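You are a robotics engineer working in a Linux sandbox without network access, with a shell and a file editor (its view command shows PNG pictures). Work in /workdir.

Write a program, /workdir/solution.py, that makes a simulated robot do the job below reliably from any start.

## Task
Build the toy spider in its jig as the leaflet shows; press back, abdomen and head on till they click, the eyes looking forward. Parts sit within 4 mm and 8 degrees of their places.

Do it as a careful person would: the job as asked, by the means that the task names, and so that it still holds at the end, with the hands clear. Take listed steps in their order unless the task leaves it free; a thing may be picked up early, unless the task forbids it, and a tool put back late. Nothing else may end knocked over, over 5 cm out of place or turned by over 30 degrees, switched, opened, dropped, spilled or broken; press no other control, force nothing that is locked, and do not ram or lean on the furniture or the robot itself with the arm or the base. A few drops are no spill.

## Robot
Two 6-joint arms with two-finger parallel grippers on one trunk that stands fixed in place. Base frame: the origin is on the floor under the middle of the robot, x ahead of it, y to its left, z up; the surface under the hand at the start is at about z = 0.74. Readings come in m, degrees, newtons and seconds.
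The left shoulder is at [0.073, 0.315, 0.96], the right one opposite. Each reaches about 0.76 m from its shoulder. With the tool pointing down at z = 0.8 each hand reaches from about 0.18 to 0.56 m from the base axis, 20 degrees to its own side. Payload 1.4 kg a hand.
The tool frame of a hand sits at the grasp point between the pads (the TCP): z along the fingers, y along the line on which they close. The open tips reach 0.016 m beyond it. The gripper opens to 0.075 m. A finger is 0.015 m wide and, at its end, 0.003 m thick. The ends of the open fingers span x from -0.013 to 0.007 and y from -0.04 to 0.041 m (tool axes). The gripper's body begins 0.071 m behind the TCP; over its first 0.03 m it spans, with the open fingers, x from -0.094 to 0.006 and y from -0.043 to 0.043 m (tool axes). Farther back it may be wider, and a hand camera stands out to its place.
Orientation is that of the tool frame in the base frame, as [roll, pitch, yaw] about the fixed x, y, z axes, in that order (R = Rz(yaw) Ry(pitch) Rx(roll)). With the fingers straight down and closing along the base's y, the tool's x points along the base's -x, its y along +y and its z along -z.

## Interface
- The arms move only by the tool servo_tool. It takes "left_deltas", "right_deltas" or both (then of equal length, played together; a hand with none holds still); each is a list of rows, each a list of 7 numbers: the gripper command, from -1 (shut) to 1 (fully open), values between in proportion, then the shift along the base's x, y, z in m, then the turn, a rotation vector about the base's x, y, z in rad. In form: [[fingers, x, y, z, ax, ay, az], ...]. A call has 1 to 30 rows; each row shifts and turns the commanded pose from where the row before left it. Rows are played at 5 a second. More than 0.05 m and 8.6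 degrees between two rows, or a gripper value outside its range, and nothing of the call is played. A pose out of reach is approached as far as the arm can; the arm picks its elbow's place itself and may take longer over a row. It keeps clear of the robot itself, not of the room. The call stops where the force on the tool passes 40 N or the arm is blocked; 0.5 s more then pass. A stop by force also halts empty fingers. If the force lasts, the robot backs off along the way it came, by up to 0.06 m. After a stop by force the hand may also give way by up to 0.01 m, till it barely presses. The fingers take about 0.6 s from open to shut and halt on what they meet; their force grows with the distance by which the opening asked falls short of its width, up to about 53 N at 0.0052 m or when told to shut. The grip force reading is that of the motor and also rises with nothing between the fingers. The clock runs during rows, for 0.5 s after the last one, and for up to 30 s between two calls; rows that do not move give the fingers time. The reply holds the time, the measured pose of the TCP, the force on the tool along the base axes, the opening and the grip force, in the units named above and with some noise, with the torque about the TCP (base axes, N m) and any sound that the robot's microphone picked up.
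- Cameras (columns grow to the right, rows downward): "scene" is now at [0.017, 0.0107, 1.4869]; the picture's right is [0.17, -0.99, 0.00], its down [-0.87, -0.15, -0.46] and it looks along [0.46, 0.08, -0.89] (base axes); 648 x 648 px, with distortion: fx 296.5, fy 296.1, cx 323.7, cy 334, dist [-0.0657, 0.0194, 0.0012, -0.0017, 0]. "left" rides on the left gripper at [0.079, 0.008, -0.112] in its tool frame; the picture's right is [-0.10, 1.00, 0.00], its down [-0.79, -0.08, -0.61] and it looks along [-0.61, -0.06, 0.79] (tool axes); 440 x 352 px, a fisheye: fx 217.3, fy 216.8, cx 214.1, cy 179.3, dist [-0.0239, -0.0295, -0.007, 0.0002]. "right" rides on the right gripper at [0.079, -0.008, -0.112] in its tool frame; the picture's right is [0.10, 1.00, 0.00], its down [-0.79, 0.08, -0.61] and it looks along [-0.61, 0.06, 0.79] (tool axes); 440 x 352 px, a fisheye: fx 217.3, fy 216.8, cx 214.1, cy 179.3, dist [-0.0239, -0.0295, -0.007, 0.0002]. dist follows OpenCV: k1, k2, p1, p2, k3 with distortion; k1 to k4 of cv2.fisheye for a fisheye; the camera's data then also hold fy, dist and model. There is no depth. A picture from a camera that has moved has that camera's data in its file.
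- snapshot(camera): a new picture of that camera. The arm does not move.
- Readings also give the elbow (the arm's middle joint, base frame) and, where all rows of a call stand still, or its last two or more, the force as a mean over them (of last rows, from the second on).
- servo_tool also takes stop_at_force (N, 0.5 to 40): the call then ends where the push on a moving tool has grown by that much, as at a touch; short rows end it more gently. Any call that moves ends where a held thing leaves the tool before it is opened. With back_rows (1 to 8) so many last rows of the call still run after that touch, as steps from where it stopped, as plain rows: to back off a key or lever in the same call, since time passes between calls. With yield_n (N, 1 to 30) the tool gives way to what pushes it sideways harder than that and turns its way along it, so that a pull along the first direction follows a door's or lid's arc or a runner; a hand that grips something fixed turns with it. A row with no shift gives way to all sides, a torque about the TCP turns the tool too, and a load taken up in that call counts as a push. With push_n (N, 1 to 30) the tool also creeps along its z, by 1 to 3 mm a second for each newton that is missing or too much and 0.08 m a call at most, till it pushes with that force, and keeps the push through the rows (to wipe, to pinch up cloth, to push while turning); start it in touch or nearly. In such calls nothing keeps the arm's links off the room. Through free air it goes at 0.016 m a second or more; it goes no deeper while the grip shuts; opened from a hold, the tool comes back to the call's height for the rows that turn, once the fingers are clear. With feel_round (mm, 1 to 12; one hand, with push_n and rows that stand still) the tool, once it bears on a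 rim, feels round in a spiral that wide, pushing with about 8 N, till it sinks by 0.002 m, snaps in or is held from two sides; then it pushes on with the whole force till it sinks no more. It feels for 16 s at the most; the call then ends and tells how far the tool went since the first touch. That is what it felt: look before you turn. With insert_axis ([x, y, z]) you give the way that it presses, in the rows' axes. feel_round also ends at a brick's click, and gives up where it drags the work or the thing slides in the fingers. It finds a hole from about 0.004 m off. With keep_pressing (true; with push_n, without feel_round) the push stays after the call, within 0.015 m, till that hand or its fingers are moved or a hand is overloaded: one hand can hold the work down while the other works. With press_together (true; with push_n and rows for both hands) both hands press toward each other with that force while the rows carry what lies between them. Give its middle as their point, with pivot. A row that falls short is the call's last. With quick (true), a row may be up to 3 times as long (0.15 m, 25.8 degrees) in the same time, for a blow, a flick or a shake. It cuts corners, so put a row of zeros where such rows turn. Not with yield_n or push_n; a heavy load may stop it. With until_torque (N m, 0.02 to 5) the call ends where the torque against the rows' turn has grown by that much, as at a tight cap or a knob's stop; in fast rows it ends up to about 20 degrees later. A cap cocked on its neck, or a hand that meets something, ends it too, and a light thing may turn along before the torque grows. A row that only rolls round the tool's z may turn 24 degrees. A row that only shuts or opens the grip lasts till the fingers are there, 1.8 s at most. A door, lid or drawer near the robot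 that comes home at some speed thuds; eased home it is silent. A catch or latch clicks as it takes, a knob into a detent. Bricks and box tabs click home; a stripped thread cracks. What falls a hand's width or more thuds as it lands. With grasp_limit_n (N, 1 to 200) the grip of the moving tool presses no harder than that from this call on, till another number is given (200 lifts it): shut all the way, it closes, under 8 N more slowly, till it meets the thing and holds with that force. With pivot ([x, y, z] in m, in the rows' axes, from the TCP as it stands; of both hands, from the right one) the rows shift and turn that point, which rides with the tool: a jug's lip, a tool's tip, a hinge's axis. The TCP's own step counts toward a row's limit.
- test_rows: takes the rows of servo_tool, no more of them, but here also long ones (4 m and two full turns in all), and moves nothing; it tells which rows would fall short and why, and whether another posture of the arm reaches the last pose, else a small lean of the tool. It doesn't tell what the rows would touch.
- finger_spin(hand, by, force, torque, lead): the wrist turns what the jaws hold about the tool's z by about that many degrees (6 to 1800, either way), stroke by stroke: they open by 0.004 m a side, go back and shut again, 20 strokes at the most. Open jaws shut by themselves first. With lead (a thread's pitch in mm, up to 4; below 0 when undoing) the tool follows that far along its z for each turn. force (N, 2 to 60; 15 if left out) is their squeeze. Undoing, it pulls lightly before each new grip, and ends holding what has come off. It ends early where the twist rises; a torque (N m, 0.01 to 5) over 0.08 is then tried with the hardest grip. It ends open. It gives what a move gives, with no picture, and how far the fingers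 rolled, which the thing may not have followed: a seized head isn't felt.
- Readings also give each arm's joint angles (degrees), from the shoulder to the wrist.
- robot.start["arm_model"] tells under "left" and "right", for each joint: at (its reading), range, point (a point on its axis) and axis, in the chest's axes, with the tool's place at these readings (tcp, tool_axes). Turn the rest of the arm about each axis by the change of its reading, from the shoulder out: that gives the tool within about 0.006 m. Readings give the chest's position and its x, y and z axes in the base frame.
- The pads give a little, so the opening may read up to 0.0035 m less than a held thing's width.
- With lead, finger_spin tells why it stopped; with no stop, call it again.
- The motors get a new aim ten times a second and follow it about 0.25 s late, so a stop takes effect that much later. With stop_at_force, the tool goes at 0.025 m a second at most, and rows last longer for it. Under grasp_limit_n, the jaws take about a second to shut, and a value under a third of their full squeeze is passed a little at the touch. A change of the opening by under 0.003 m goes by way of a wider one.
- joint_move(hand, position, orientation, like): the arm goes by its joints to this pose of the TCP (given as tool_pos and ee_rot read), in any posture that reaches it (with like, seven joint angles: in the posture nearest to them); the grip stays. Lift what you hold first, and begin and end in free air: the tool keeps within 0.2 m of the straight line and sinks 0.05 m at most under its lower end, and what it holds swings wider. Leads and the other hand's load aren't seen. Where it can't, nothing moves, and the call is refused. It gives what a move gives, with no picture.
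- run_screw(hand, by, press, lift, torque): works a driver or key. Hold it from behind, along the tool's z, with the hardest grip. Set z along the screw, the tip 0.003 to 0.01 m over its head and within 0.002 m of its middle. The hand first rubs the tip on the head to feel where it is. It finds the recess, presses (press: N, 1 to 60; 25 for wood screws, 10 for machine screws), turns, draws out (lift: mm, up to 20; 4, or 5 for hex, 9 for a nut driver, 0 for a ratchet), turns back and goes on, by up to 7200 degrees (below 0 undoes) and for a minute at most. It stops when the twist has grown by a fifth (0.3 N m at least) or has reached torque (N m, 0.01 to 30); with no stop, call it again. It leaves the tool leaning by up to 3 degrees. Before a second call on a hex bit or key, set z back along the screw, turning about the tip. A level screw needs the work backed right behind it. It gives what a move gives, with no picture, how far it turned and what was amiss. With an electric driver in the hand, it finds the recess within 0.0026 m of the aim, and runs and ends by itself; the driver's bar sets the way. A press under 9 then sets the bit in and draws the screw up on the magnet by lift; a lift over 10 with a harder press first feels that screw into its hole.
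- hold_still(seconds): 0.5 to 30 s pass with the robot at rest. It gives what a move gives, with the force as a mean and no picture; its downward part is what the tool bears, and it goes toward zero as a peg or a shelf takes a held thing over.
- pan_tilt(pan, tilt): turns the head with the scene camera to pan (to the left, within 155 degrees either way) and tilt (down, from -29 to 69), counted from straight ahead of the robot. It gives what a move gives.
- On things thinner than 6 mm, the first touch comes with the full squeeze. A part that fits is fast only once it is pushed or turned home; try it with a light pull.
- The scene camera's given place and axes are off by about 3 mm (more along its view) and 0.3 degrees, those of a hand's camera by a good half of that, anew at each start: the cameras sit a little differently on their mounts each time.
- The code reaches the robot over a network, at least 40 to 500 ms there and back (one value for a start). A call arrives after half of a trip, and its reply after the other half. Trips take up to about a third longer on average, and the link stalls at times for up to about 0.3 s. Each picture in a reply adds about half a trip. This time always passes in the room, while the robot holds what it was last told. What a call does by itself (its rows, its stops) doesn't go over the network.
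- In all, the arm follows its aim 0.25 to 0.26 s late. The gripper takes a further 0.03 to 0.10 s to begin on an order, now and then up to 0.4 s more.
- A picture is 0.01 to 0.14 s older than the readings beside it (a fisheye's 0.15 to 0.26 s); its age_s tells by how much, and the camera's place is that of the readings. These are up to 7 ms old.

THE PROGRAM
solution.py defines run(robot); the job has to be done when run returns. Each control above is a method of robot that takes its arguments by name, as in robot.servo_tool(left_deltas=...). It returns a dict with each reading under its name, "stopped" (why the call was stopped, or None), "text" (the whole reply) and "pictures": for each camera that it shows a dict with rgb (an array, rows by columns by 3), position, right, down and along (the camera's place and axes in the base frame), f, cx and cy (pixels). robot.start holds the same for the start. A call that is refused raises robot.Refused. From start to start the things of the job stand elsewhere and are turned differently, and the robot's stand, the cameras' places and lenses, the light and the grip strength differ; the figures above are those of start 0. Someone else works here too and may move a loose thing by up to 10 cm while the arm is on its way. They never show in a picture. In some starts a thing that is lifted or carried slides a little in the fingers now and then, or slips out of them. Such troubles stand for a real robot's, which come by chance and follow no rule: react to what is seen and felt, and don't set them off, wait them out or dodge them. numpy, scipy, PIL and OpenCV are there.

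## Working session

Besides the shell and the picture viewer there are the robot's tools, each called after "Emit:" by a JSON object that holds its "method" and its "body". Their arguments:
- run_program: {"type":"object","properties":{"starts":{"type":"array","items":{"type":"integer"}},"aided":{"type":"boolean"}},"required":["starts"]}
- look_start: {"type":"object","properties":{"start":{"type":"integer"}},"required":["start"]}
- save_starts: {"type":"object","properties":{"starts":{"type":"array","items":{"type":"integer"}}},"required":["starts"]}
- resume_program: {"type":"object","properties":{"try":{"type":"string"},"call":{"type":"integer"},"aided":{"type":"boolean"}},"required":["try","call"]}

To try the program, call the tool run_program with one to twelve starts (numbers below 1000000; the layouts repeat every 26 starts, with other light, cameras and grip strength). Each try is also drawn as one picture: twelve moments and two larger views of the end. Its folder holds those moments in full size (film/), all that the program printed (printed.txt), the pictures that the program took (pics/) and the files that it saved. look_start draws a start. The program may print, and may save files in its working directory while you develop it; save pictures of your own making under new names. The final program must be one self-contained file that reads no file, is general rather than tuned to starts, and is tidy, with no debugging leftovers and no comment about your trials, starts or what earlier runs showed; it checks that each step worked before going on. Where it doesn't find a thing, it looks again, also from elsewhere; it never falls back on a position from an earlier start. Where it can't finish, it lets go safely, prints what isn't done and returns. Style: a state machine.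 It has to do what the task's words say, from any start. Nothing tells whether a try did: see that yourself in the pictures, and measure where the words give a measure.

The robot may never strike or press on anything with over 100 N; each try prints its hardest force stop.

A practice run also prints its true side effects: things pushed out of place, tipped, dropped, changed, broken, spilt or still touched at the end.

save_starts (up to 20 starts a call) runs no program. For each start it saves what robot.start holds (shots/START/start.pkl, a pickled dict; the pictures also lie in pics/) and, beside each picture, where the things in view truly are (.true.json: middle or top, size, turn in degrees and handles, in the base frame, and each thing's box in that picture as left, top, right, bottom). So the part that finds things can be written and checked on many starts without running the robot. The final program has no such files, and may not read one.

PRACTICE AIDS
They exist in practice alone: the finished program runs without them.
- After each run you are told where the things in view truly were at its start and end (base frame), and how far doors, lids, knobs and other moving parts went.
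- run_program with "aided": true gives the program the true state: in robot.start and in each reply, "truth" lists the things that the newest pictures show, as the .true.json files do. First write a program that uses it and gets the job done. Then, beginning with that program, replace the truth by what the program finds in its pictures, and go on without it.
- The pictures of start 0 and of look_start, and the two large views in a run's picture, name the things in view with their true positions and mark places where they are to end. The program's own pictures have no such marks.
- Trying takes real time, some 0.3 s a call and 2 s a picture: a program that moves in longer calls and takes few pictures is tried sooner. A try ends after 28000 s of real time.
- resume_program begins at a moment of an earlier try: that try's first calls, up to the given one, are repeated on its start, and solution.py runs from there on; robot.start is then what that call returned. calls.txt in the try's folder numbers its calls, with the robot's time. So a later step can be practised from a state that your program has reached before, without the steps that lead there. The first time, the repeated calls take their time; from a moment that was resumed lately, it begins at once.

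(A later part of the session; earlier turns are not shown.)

```bash
cd /workdir && cat src/g_arm.py src/h_plan.py
```

```text
# ---------------------------------------------------------------- one arm

WIDE = 0.075                        # the jaws' full opening
SAFE_Z = TABLE_Z + 0.085            # whatever stays above this height passes over the kit
TRUNK = np.array([0.175, 0.915])    # x and z of the upper front edge of the robot's trunk, with a little room
LEAST_BEND = 38 * DEG               # with the elbow much straighter, the force reading can't be trusted
SLACK = np.array([1.0, 1.0, 1.5, 0.7, 1.3, 1.3]) * DEG      # more than each joint's friction and play take up


class Trouble(Exception):
    """A step did not work; `lost` is a thing that has to be found anew."""

    def __init__(self, text, lost=None):
        super().__init__(text)
        self.lost = lost


def hand_parts(opening):
    """The shapes of the hand with their poses in the tool's frame."""
    fingers = [(shape, pose(p=EY * side * opening / 2)) for side, shape in FINGERS.items()]
    return fingers + [(PALM, np.eye(4)), (CAMERA, np.eye(4))]


HAND_CORNERS = thinned(np.vstack([apply(T, shape.solid.corners) for shape, T in hand_parts(WIDE)]), 8 * MM)


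def difference(A, B):
    """The shift and the turn, along the room's axes, that lead from pose B to pose A."""
    return np.r_[A[:3, 3] - B[:3, 3], rotvec(A[:3, :3] @ B[:3, :3].T)]


def changed(T, change):
    """The pose that differs from T by this much."""
    return pose(rot(change[3:]) @ T[:3, :3], T[:3, 3] + change[:3])


def way_out(T):
    """The steepest direction in which open jaws can leave what lies between them."""
    return unit(UP - T[:3, 1] * T[2, 1])


def intrusion(leaflet, points, margin):
    """How far some points must draw back to keep a margin from the leaflet."""
    x, y, z = apply(inv(leaflet.pose), points).T
    depth, half, height = LEAFLET_SIZE * MM
    return np.max((x - z * depth / height + margin)[(np.abs(y) < half + margin) & (z < height + margin)], initial=0)


class Arm:
    """Moves by true poses. It learns from sightings how its readings err, and from these how it trails."""

    def __init__(self, robot, name):
        self.robot, self.name, self.kin = robot, name, Kinematics(robot.start, name)
        self.error = np.zeros(9)                # of the joint readings, then of the base's place
        self.doubt = np.diag(np.r_[np.full(6, 2.5 * DEG), np.full(3, 6 * MM)] ** 2)
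        self.trails = []                        # joint angles, and how far the tool came to rest from its command there
        self.sighted_at, self.leaflet, self.parked, self.clicked = None, None, False, False
        self.held, self.in_hand, self.held_width, self.opening = None, np.eye(4), 0.0, WIDE
        self.take(robot.start)
        self.command = self.read
        self.mount = inv(self.read) @ Picture(robot.start["pictures"][name]).pose

    def take(self, reply):
        self.reply = reply
        self.listen(reply)
        turn = Rotation.from_euler("xyz", reply[self.name + "_ee_rot"], degrees=True)
        self.read = pose(turn.as_matrix(), reply[self.name + "_tool_pos"])
        self.joints, self.width = self.kin.inverse(self.read), reply[self.name + "_width"]
        self.push = reply.get(self.name + "_mean force", reply[self.name + "_force"])[2]
        self.update()

    def listen(self, reply):
        sounds = [line for line in reply.get("text", "").splitlines() if "heard" in line]
        self.clicked |= any("snap" in line or "click" in line for line in sounds)

    def update(self):
        self.pose = shifted(self.kin.forward(self.joints + self.error[:6])[0], self.error[6:])
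        if self.held:
            self.held.pose = self.pose @ self.in_hand

    def correct(self, T):
        """Learn that the tool truly stands at T."""
        travel = 0.0 if self.sighted_at is None else norm(self.joints - self.sighted_at)
        self.doubt[:6, :6] += np.eye(6) * (0.15 * DEG + 0.008 * travel) ** 2
        J = np.c_[self.kin.forward(self.joints + self.error[:6])[1], np.eye(6)[:, :3]]
        gain = self.doubt @ J.T @ np.linalg.inv(J @ self.doubt @ J.T + np.diag(spread(0.1, 0.05) ** 2))
        for _ in range(4):
            self.error += gain @ difference(T, self.pose)
            self.update()
        self.doubt -= gain @ J @ self.doubt
        self.sighted_at = self.joints

    def joints_for(self, poses):
        return self.kin.inverse(pose(p=-self.error[6:]) @ poses) - self.error[:6]

    def margin(self, poses):
        """How far inside its reach the arm is at some tool poses and on the way down to them."""
        poses = np.reshape(poses, (-1, 4, 4))
        x, z = (poses[:, i, :3] @ HAND_CORNERS.T + poses[:, i, 3:] - edge for i, edge in zip((0, 2), TRUNK))
        margins = [self.kin.margin(pose(p=UP * up - self.error[6:]) @ poses, self.error[:6]) for up in (0, 0.07)]
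        return np.min(margins + [np.maximum(x, z).min(1) / (2 * MM)], 0)

    def strain(self, poses):
        """What it costs to work at some tool poses, near the end of the reach or with the wrist rolled far."""
        roll = np.abs(self.kin.inverse(poses)[..., 5]).ravel()
        return 2 * roll + np.interp(self.margin(poses), (0, 4, 14), (60, 7, 0), left=np.inf)

    def trail(self, q):
        """How far the tool will rest from its command, judging by the nearest postures so far."""
        if not self.trails:
            return np.zeros(6)
        postures, trails = map(np.array, zip(*self.trails))
        return np.average(trails, 0, (norm(postures - q) ** 2 + (6 * DEG) ** 2) ** -2)

    def play(self, rows):
        """Play rows of shift and turn, and tell whether they all went through."""
        for first in range(0, len(rows), 30):
            grip = np.clip(2 * self.opening / WIDE - 1, -1, 1)
            deltas = [[float(v) for v in (grip, *row)] for row in rows[first:first + 30]]
            self.take(self.robot.servo_tool(**{self.name + "_deltas": deltas}))
            for row in deltas:
                self.command = changed(self.command, row[1:])
            short = "out of reach" in self.reply["text"]
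            if short or self.reply["stopped"]:
                self.command = self.read
            if self.held and (self.width < 0.6 * self.held_width or "left the tool" in self.reply["text"]):
                part, self.held = self.held, None
                raise Trouble(f"the {part.shape.name} slipped out of the fingers", part)
            if short:
                return False
            if self.reply["stopped"]:
                raise Trouble(f"the {self.name} arm met something")
        return True

    def through(self, path, step, rest):
        """Command a path of joint readings, in straight rows of at most `step` (for all or for each), then rest."""
        rows, last = [], self.command
        for q, most in zip(np.clip(path, *(self.kin.limits + (2 * DEG, -2 * DEG)).T), np.broadcast_to(step, len(path))):
            goal = changed(self.kin.forward(q)[0], self.trail(q))
            change, last = difference(goal, last), goal
            count = int(max(norm(change[:3]) / most, norm(change[3:]) / (7 * DEG))) + 1
            rows += [change / count] * count
        self.parked = False
        return self.play(rows + [np.zeros(6)] * rest)

    def move(self, *poses, step=4 * MM, rest=1):
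        return self.through(self.joints_for(np.array(poses)), step, rest)

    def grip(self, opening):
        self.opening = opening
        self.play([np.zeros(6)] * 2)

    def withdraw(self, opening):
        """Open the jaws and take them off what lay between them."""
        self.held = None
        self.grip(opening)
        if self.is_low():
            self.move(shifted(self.pose, way_out(self.pose) * 0.024), step=6 * MM)

    def is_low(self):
        return self.above(self.pose)[2, 3] > self.pose[2, 3] + 5 * MM

    def above(self, T):
        """A tool pose raised till hand and load pass over the kit, short of leaflet, trunk and full stretch."""
        load = [apply(self.in_hand, self.held.shape.cloud)] if self.held else []
        points = apply(T, np.vstack([HAND_CORNERS] + load))
        shift = UP * max(0.0, SAFE_Z - points[:, 2].min())
        shift += EX * np.max(TRUNK[0] + 0.01 - points[(points + shift)[:, 2] < TRUNK[1] + 0.01, 0], initial=0)
        if self.leaflet:
            shift -= EX * intrusion(self.leaflet, points + shift, 0.025)
        for _ in range(12):
            if self.joints_for(shifted(T, shift))[2] < LEAST_BEND:
                shift -= unit((T[:3, 3] - self.kin.base) * (1, 1, 0)) * 3 * MM
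        return shifted(T, shift)

    def travel(self, T, opening=None):
        """Rise, then swing over the kit till the tool stands above T. The jaws change only once they are clear."""
        if opening is not None:
            if opening != self.opening and self.is_low():
                self.move(self.above(self.pose), step=0.02, rest=0)
            self.opening = opening
        first, last = self.kin.inverse([self.above(self.pose), self.above(T)])
        count = int(np.abs((last - first) / (3, 5, 6, 6, 6, 6)).max() / DEG) + 2
        path = [self.above(self.kin.forward(q)[0]) for q in np.linspace(first, last, count)]
        if not self.move(*path, step=0.04) and norm(self.pose[:3, 3] - path[-1][:3, 3]) > 0.03:
            raise Trouble(f"the {self.name} arm was held up on its way")
        self.catch_up()

    def catch_up(self):
        """Wait till the joints stand still, since a picture is older than the readings."""
        for _ in range(4):
            before = self.joints
            self.play([np.zeros(6)])
            if np.abs(self.joints - before).max() < 0.7 * DEG:
                break

    def settle(self, T, back=UP):
        """Come to rest at T, always from the same side, so that friction and play repeat."""
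        start, goal = self.joints_for(np.array([shifted(T, back * 0.01), T]))
        run_up = start + SLACK * np.r_[1, np.sign(start - goal)[1:4], 1, 1]
        if self.through([start, run_up, run_up, start, goal], np.array([12, 10, 10, 6, 4]) * MM, 1):
            self.trails.append((goal, difference(self.command, self.read)))
        note("settle", difference(T, self.pose) / spread(1, 1), self.push)  # dbg

    def park(self):
        if not self.parked:
            aside = (0.2, 0.16 * np.sign(self.kin.base[1]), 0.04)
            self.travel(pose(np.diag([-1.0, 1, -1]), self.kin.base + aside))
            self.parked = True

    def look_down_at(self, point, aside=0.0):
        """Take a picture of a place on the table from above, so far to one side of it."""
        out = unit((point - self.kin.base) * (1, 1, 0))
        across = np.cross(UP, out)
        over = np.r_[point[:2], TABLE_Z + 0.112] + across * aside
        poses = np.array([self.above(pose(rot(-across * lean * DEG) @ np.c_[-out, across, -UP], over - out * short))
                          for short in np.arange(0.02, 0.44, 0.02) for lean in range(0, 41, 10)])
        T = poses[np.minimum(self.margin(poses), 12).argmax()]
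        self.travel(shifted(T, UP * 0.01), 0.01)
        self.settle(T)
        return self.look()

    def look(self):
        reply = self.robot.snapshot(camera=self.name)
        self.listen(reply)
        picture = Picture(reply["pictures"][self.name])
        picture.pose, picture.pivot = self.pose @ self.mount, inv(self.mount)
        picture.hidden_by = [(shape.solid, picture.pivot @ T) for shape, T in hand_parts(self.width)[:3]]
        return picture

    def find_mount(self):
        """Learn where the camera sits on the hand from the outline of the fingers."""
        for opening, doubt in ((WIDE, 2.0), (0.02, 0.5)):
            self.grip(opening)
            picture = self.look()
            picture.pose, picture.pivot, picture.hidden_by = self.mount, np.eye(4), []
            parts = [Thing(*part) for part in hand_parts(self.width)[:3]]
            adjust({picture: spread(doubt, doubt / 10)}, {part: FIXED for part in parts[:2]}, parts, (5, 3, 1.5))
            note("mount", twist(inv(self.mount) @ picture.pose) / spread(1, 1))  # dbg
            self.mount = picture.pose


# ---------------------------------------------------------------- grasps and ways

class Grasp(collections.namedtuple("Grasp", "pose point width cost")):
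    """The tool's pose in a part's frame, and the point of the part that lies between the pads."""

    @classmethod
    def at(cls, point, closing, pointing, spot, width, cost):
        """The jaws close along `closing` and point along `pointing`; `spot` is the point in the tool's frame (mm)."""
        R = np.c_[np.cross(closing, pointing), closing, pointing]
        return cls(pose(R, point - R @ spot * MM), point, width, cost)

    @property
    def opening_before(self):
        return min(WIDE, self.width + (0.012 if self.width < 0.02 else 0.02))

    @property
    def opening_after(self):
        return self.width + 0.007


def leg_grasps(shape):
    """Best across the rim of the knee, which shows the leg from its side; else by the knee's faces or the shin."""
    knee, hip = shape.heart, HIP * MM
    shin, thigh = unit(shape.ankle - knee), unit(hip - knee)
    fork = unit(shin + thigh)
    rim = np.cross(fork, EY)
    for flip, lean in itertools.product((1, -1), steps(60, 5)):
        c, s, cost = np.cos(lean * DEG), np.sin(lean * DEG), abs(lean) / 3 + max(0, abs(lean) - 50) / 2
        depth = 7.8 * c - np.hypot(2.8 * s, 4.2 * c)        # any deeper, the tips would meet thigh and shin
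        yield Grasp.at(knee, flip * rim, rot(rim * lean * DEG) @ fork, (-1.5, 0, 16 - depth), 0.014, cost)
        yield Grasp.at(knee, flip * EY, rot(EY * lean * DEG) @ -UP, (-3, 0, 6), 0.012, cost + 25)
        for slant in (-15, 0, 15):
            R = rot(shin * lean * DEG) @ rot(EY * slant * DEG)
            yield Grasp.at((knee + shape.ankle) / 2 + 1.5 * MM * shin, flip * R @ EY, R @ np.cross(EY, shin),
                           (-3.5, 0, 10), 0.006, cost + abs(slant) / 3 + 33)
    for flip, face, limb, slant in itertools.product((1, -1), (EY, -EY), (shin, thigh), steps(40, 10)):     # as it lies
        closing = flip * np.cross(EY, limb)
        yield Grasp.at(knee + 0.019 * limb, closing, rot(closing * slant * DEG) @ face,
                       (-1.5, 0, 13.3 + abs(slant) / 20), 0.006, abs(slant) / 3 + 80)


def round_grasps(shape):
    """Across the widest part, by the very tips where the hand lies flat to reach far; the head best by its ears."""
    kinds = [(lean, (-3.5, 0, 6), 0) for lean in steps(45, 5) if shape is not BACK]
    kinds += [(lean, (-1.5, 0, 12), 5) for lean in steps(45, 5)]
    kinds += [(side * lean, (-1.5, 0, z), extra) for side in (1, -1)
              for lean, z, extra in ((48, 12, 5), (51, 12, 5), (54, 12, 5), (57, 12, 5), (55, 15, 20), (59, 15, 20))]
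    for yaw, (lean, spot, extra) in itertools.product(np.arange(0, 360, 10), kinds):
        closing = level(yaw * DEG)
        cost = abs(lean + 15) / 3 + extra + (shape is HEAD) * 20 * (1 + closing[1])
        yield Grasp.at(shape.heart, closing, rot(closing * lean * DEG) @ -UP, spot, 2 * shape.radius, cost)


GRASPS = {shape: list((leg_grasps if shape.is_leg else round_grasps)(shape))
          for shape in (SHORT_LEG, LONG_LEG, BACK, ABDOMEN, HEAD)}


def grasps_for(shape, T):
    """The grasps for a part at pose T. A round one that has tumbled is taken along the axis that rights it."""
    if shape.is_leg:
        return GRASPS[shape]
    tip = motions_about(shape.heart, rotvec(facing(T[2, :3])))[0]
    grasps = [grasp._replace(pose=tip @ grasp.pose) for grasp in GRASPS[shape]]
    return [grasp for grasp in grasps if abs(grasp.pose[2, 1]) < (0.1 if shape is BACK else 0.3)]


def turned(T, shape, step=10):
    """A part's pose, turned to all sides."""
    return motions_about(apply(T, shape.heart), np.outer(np.arange(0, 360, step) * DEG, UP)) @ T


def laid(shape, up, spot):
    """The poses, to all sides, of a part on the table with this direction of its own pointing up."""
    R = facing(up).T
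    x, y, _ = spot - R @ shape.heart
    return turned(pose(R, (x, y, TABLE_Z - (shape.solid.corners @ up).min())), shape, 30)


ROOMY = 4 * MM
HANDY = 43          # a move that costs more is worth a way round
Move = collections.namedtuple("Move", "cost arm part grasp goal")


class Planner:
    """Finds the arm and the grasp that take one part somewhere."""

    def __init__(self, arms, bench, part, to_come=()):
        self.arms, self.bench, self.part, self.cloud, self.known = arms, bench, part, bench.cloud(part, to_come), {}

    def room(self, T, opening):
        """How much more room the hand has at a pose than it needs."""
        points, spare = apply(inv(T), self.cloud[norm(self.cloud - T[:3, 3]) < 0.2]), ROOMY
        spare -= intrusion(self.bench.leaflet, apply(T, HAND_CORNERS), 8 * MM + ROOMY)
        for (shape, P), need in zip(hand_parts(opening), (0.5 * MM, 0.5 * MM, 4.5 * MM, 3 * MM)):
            corners = apply(P, shape.solid.corners)
            over_table = apply(T, corners)[:, 2].min() - TABLE_Z - need
            spare = min(spare, over_table if over_table < 0 else spare)
            if spare < -ROOMY:
                break
            near = points[(np.maximum(corners.min(0) - points, points - corners.max(0)) < need + spare).all(1)]
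            spare = min(spare, shape.solid.distance(apply(inv(P), near)).min(initial=1) - need)
        return spare

    def cramp(self, T, opening):
        """What it costs that the hand has little room at a pose or on its way out of it."""
        key = (*T[:3].round(3).flat, opening)
            out, spare = way_out(T) * 0.012, ROOMY
            for shift in (0 * UP, out, 2 * out, 2 * out + 0.025 * UP):
                if spare >= 0:
                    spare = min(spare, self.room(shifted(T, shift), opening))
            self.known[key] = 50 * (1 - spare / ROOMY) ** 2 if spare >= 0 else np.inf

    def move(self, start, goals, grasps=None, most=np.inf):
        """The cheapest move of the part from one pose to any of some others, or None."""
        grasps, goals = grasps or grasps_for(self.part.shape, start), np.reshape(goals, (-1, 4, 4))
        poses, options = np.array([grasp.pose for grasp in grasps]), []
        for arm in self.arms:
            first = arm.strain(start @ poses) + [grasp.cost for grasp in grasps]
            for tried in self.part.failed:
                first += 60 * (np.trace(inv(tried) @ poses, axis1=1, axis2=2) > 3.85)
            usable = np.flatnonzero(first < most)
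            costs = first[usable] + arm.strain(goals[:, None] @ poses[usable]).reshape(len(goals), len(usable))
            options += [Move(costs[i, j], arm, self.part, grasps[usable[j]], goals[i])
                        for i, j in np.argwhere(costs < most)]
        best = None
        for move in sorted(options, key=lambda option: option.cost):
            cost, grasp = move.cost, move.grasp
            for T, opening in ((start, grasp.opening_before), (move.goal, grasp.opening_after)):
                if cost < most:
                    cost += self.cramp(T @ grasp.pose, opening)
            if cost < most:
                best, most = move._replace(cost=cost), cost
        return best

    def fitting(self, start, goals, most=np.inf):
        """The cheapest move on to the belly, or None. A round part must stand upright, and the head face the camera."""
        shape = self.part.shape
        grasps = [g for g in GRASPS[shape] if shape is not HEAD or abs(heading(g.pose[:, 0])) < 85 * DEG]
        return self.move(start, goals, grasps, most) if shape.is_leg or tilt(start) < DEG else None

    def free_spots(self):
        """A few places with room round them on the table before the jig, the handiest first."""
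        x, y, _ = self.bench.belly.heart
        spots = box(np.arange(0.3, x, 0.02), y + steps(0.24, 0.02), (TABLE_Z,))
        room = cKDTree(self.cloud[:, :2]).query(spots[:, :2])[0] - 0.02 * self.part.shape.is_leg
        stretch = np.min([np.abs(norm((spots - arm.kin.base)[:, :2]) - 0.37) for arm in self.arms], 0)
        chosen = []
        for i in np.argsort(stretch + 0.2 * np.abs(spots[:, 1]) - 2 * np.minimum(room, 0.09)):
            if room[i] > 0.05 and all(norm(spots[i] - other) > 0.07 for other in chosen):
                chosen.append(spots[i])
        return chosen[:4]

    def detour(self, goals, most=np.inf):
        """The first move of a way to the goals that leads over the table, or None.

        A part that can't be laid right side up at once is tipped as far that way as the hand can.
        """
        shape, now = self.part.shape, self.part.pose
        ways = []
        for spot, up in itertools.product(self.free_spots(), shape.rests):
            stops = [T for T in laid(shape, up, spot) if self.fitting(T, goals, most)]
            move = self.move(now, stops)
            if move:
                return move
            ways += [(spot, up)] * bool(stops)
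        for short, (spot, up) in itertools.product(np.array([20, 50, 70, 80]) * DEG, ways):
            if up @ now[2, :3] < np.cos(short + 20 * DEG):
                tipped = laid(shape, rot(shape.tipping_axis(up, now[2, :3]) * short) @ up, spot)
                stops = (T for T in laid(shape, now[2, :3], spot) if self.move(T, tipped))
                move = self.move(now, tipped) or self.move(now, list(stops))
                if move:
                    return move
        return None

    def first_move(self, goals):
        """The best first move toward the goals, or None."""
        for most in (np.inf,) if self.part.shape.is_leg else (HANDY, np.inf):
            move = self.fitting(self.part.pose, goals, most) or self.detour(goals, most - 8)
            if move:
                return move
        return None

    def aside(self, grasp):
        """A pose on the table in which the part, held by this grasp, can be laid down, or None."""
        shape = self.part.shape
        for up, spot in itertools.product((*shape.rests, self.part.pose[2, :3]), self.free_spots()):
            moves = list(filter(None, (self.move(T, T, [grasp]) for T in laid(shape, up, spot))))
            if moves:
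                return min(moves, key=lambda move: move.cost).goal
        return None
```

```bash
cd /workdir && cat src/m1.py src/z_log.py build.py seg.sh summ.py
```

```text
# ---- experiment: parts are dropped on purpose, to practise the search
DROPPED = set()


def mishap(b):
    arm, part = b.arm, b.part
    if part.shape in DROPPED or not b.base:
        return
    DROPPED.add(part.shape)
    rng = np.random.default_rng(int(abs(part.pose[0, 3]) * 1e6))
    T = shifted(arm.pose, UP * rng.uniform(0.003, 0.045))
    if rng.random() < 0.4:
        A = arm.above(arm.pose); B = arm.above(b.tool_at(0))
        arm.travel(changed(A, difference(B, A) * rng.uniform(0.2, 1)))
    else:
        arm.move(T, step=0.02)
    note("DROP", part.shape.name, part.heart * 1000)
    arm.opening = arm.width + 0.012; arm.held_width = 1
    arm.play([np.zeros(6)] * 2)


# ---- development only
import pickle, time, traceback
np.set_printoptions(precision=1, suppress=True, linewidth=200)
LOG, NOTES, TRACES = [], [], []


def note(*a):
    NOTES.append(f"c{len(LOG) - 1} p{sum(e[0] == 'snapshot' for e in LOG) - 1} "
                 + " ".join(f"{x:.2f}" if isinstance(x, (float, np.floating)) else str(x) for x in a))


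def trace(outlines):
    for (v, t), o in outlines.items():
        T = inv(v.pose) @ t.pose
        TRACES.append((getattr(v, "number", -1), id(t), v.project(apply(T, o.points)).astype(np.float32),
                       (np.abs(o.misses(T)) < 1) & (o.weight > 0.2)))


_init = Picture.__init__


def _numbered(self, data):
    _init(self, data)
    self.number = sum(e[0] == 'snapshot' for e in LOG) - 1


Picture.__init__ = _numbered


class Logged:
    def __init__(self, robot):
        self._robot, self.start, self.Refused = robot, robot.start, robot.Refused
        LOG.append(("start", robot.start, {}))

    def __getattr__(self, name):
        def call(**k):
            r = getattr(self._robot, name)(**k)
            LOG.append((name, r, k))
            odd = [s for s in r["text"].split("\n") if any(w in s for w in ("heard", "leant", "reach", "stopped", "left the", "slid", "felt", "sank"))]
            if name != "snapshot" and (odd or r["stopped"]):
                note("TEXT", r["stopped"], " | ".join(odd)[:400])
            return r
        return call


_run = run


def run(robot):
    del LOG[:], NOTES[:], TRACES[:]
    t0 = time.process_time()
    try:
        _run(Logged(robot))
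    except Exception:
        NOTES.append(traceback.format_exc())
        print(traceback.format_exc()[-600:])
    finally:
        note("cpu", time.process_time() - t0)
        open("notes.txt", "w").write("\n".join(NOTES) + "\n")
        pickle.dump(LOG, open("log.pkl", "wb"))
        pickle.dump(TRACES, open("traces.pkl", "wb"))


def truth_of(part):
    c = apply(part.pose, (part.shape.solid.corners.min(0) + part.shape.solid.corners.max(0)) / 2 * ((1, 1, 1) if part.shape.is_leg else (0, 0, 1)))
    l = [t for t in LOG[-1][1].get("truth", []) if t["name"].endswith(part.shape.name)]
    if not l: return ""
    t = min(l, key=lambda t: norm(t["centre"] - c))
    return f"TRUE d{(t['centre'] - c) * 1000} z{t['centre'][2]} dyaw {wrap((t['yaw'] - 90 * (not part.shape.is_leg)) * DEG - heading(part.pose[:, 0])) / DEG:.0f} tilt {t['tilt']}"


if "mishap" not in globals():
    def mishap(builder):
        pass
import sys,re,glob,os
"""build.py [final] [experiment file]"""
final='final' in sys.argv
parts=sorted(f for f in glob.glob('/workdir/src/[a-y]_*.py'))+[a for a in sys.argv[1:] if a.endswith('.py')]
s=''.join(open(f).read() for f in parts)
if final: s=''.join(l for l in s.splitlines(True) if not l.rstrip().endswith('# dbg')).rstrip()+'\n'
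else: s+=open('/workdir/src/z_log.py').read()
compile(s,'solution.py','exec');open('/workdir/solution.py','w').write(s);print(len(s.splitlines()),'lines')
#!/bin/bash
# seg.sh run start n [pattern]: notes of the n-th move
awk -v n=$3 '/=====/{k++} k==n' runs/$(printf %03d $1)_start$2/notes.txt | grep "${4:-.}" | cut -c1-${5:-150}
"""summ.py run: per start, one line per move + judge from the last truth"""
from tl import *
import re
def judge(L):
    T={}
    tr=[e[1]['truth'] for e in L if e[0]=='snapshot' and 'scene' in e[1]['pictures'] and e[1].get('truth')]
    if not tr: return ''
    tr=tr[-1];b=[t for t in tr if t['name']=='spider back']
    if not b: return 'no back'
    c=np.array(b[0]['centre']);out=[]
    for t in tr:
        if t['name'] in('short leg','long leg'):
            a=min((75,105,-75,-105) if 'short' in t['name'] else(45,135,-45,-135),key=lambda a:abs(a-t['yaw']))
            r,z=(.0588,.775) if 'short' in t['name'] else(.0668,.777)
            e=np.array(t['centre'])-[c[0]+r*np.cos(np.radians(a)),c[1]+r*np.sin(np.radians(a)),z];out.append((np.linalg.norm(e)*1000,abs(t['yaw']-a),t['tilt']))
        if t['name']=='spider head': out.append((np.linalg.norm(t['centre']-c-[-.053,0,-.007])*1000,abs(t['yaw']+90),t['tilt']));hy=t['yaw']+90
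        if t['name']=='spider abdomen': out.append((np.linalg.norm(t['centre']-c-[.06,0,.001])*1000,0,t['tilt']))
    return f'n={len(out)} backz={c[2]} worst mm,yaw,tilt={np.max(out,0).round(1)}'
for d in sorted(glob.glob(f'/workdir/runs/{int(sys.argv[1]):03d}_*')):
    s=int(d.split('start')[1]);line=''
    for l in open(d+'/notes.txt'):
        w=l.split()
        if len(w)<3: continue
        if w[2]=='=====':
            line+=f" | {w[3][:2]}{w[-5][0].upper()}{'' if w[-4]=='True' else '~'}{ {'14.00':'r','12.00':'F','6.00':'S'}.get(w[-2],'')}{float(w[-1]):.0f}"
        elif w[2]=='PECK' or (w[2]=='STATE' and w[3]=='PRESS'): line+='.'
        elif w[2]=='TROUBLE' or w[2]=='NOT' or w[2]=='SLID': line+=f" [{w[0]} {w[1]} {' '.join(w[2+(w[2]=='TROUBLE'):])[:70]}]"
        elif w[2]=='TEXT' and 'snap' not in l: line+=f" <{w[0]} {' '.join(w[3:])[:60]}>"
        elif w[2]=='STATE': t=w[4]
        elif 'Error' in l: line+=' '+l
    print(s,t,line,'\n   =>',judge(load(int(sys.argv[1]),s)))
```

```bash
cd /workdir && python3 build.py src/m1.py && cat t12.py hv.sh t4.py | head -90
```

```text
1968 lines
"""t12.py RUNS: re-run all hunts offline"""
from sights import *
import multiprocessing as mp
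def one(a):
    out=[]
    for r,b,arm,ps,t in cases(*a,lambda r:r['k']=='hunt'):
        ok=b.hunt(ps,t,r['rest'][0]);l=[x for x in r['truth'] or [] if x['name'].endswith(t.shape.name)]
        d=min([norm((x['centre']-r['rest'][0])[:2]) for x in l if t.shape.is_leg<=(x['tilt']>5)],default=9)
        out.append(f"{a} p{r['p']} {t.shape.name} dist {d:.2f} was {r['result']} | "+' | '.join(say(x)[:66] for x in N))
    return out
for o in mp.Pool(2).imap(one,runs(*sys.argv[1:])):
    for l in o: print(l)
cat /tmp/o | sed 's/| align[^|]*//; s/was [A-Za-z]* //; s/), (\([^)]*\)), ([^|]*/), (\1) /; s/FOUND.*TRUE/F/; s/z0[^ ]* //; s/ | hunt//' | grep -v "[0-9] \[\]" | cut -c1-150
"""survey on the first scene picture of logged runs"""
from dev import *
import dev
N=[];dev.note=lambda *a:N.append(a)
for d in sorted(sum((glob.glob(f'runs/{int(r):03d}_*') for r in sys.argv[1:]),[])):
    L=pickle.load(open(d+'/log.pkl','rb'));r=[e[1] for e in L if e[0]=='snapshot' and 'scene' in e[1]['pictures']][0]
    del N[:];t0=time.time();b=Bench();ok=b.survey(Picture(r['pictures']['scene']));out=[]
    for sh,n in((TWINE,'twine'),(BACK,'back'),(HEAD,'head'),(ABDOMEN,'abdomen')):
        tr=[t for t in r.get('truth',[]) if t['name'].endswith(n)];f=b.of(sh)
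        out.append(f"{n[:2]} "+(f"{norm((f[0].heart-tr[0]['centre'])[:2])*1000:.0f}" if f and tr else f"{f and f[0].heart[:2]}{tr and tr[0]['centre'][:2]}"))
    print(d[5:],ok,*out,*[f"{str(a[1])[:2]}{np.round(a[2][:2]).astype(int)}" for a in N],round(time.time()-t0))
```

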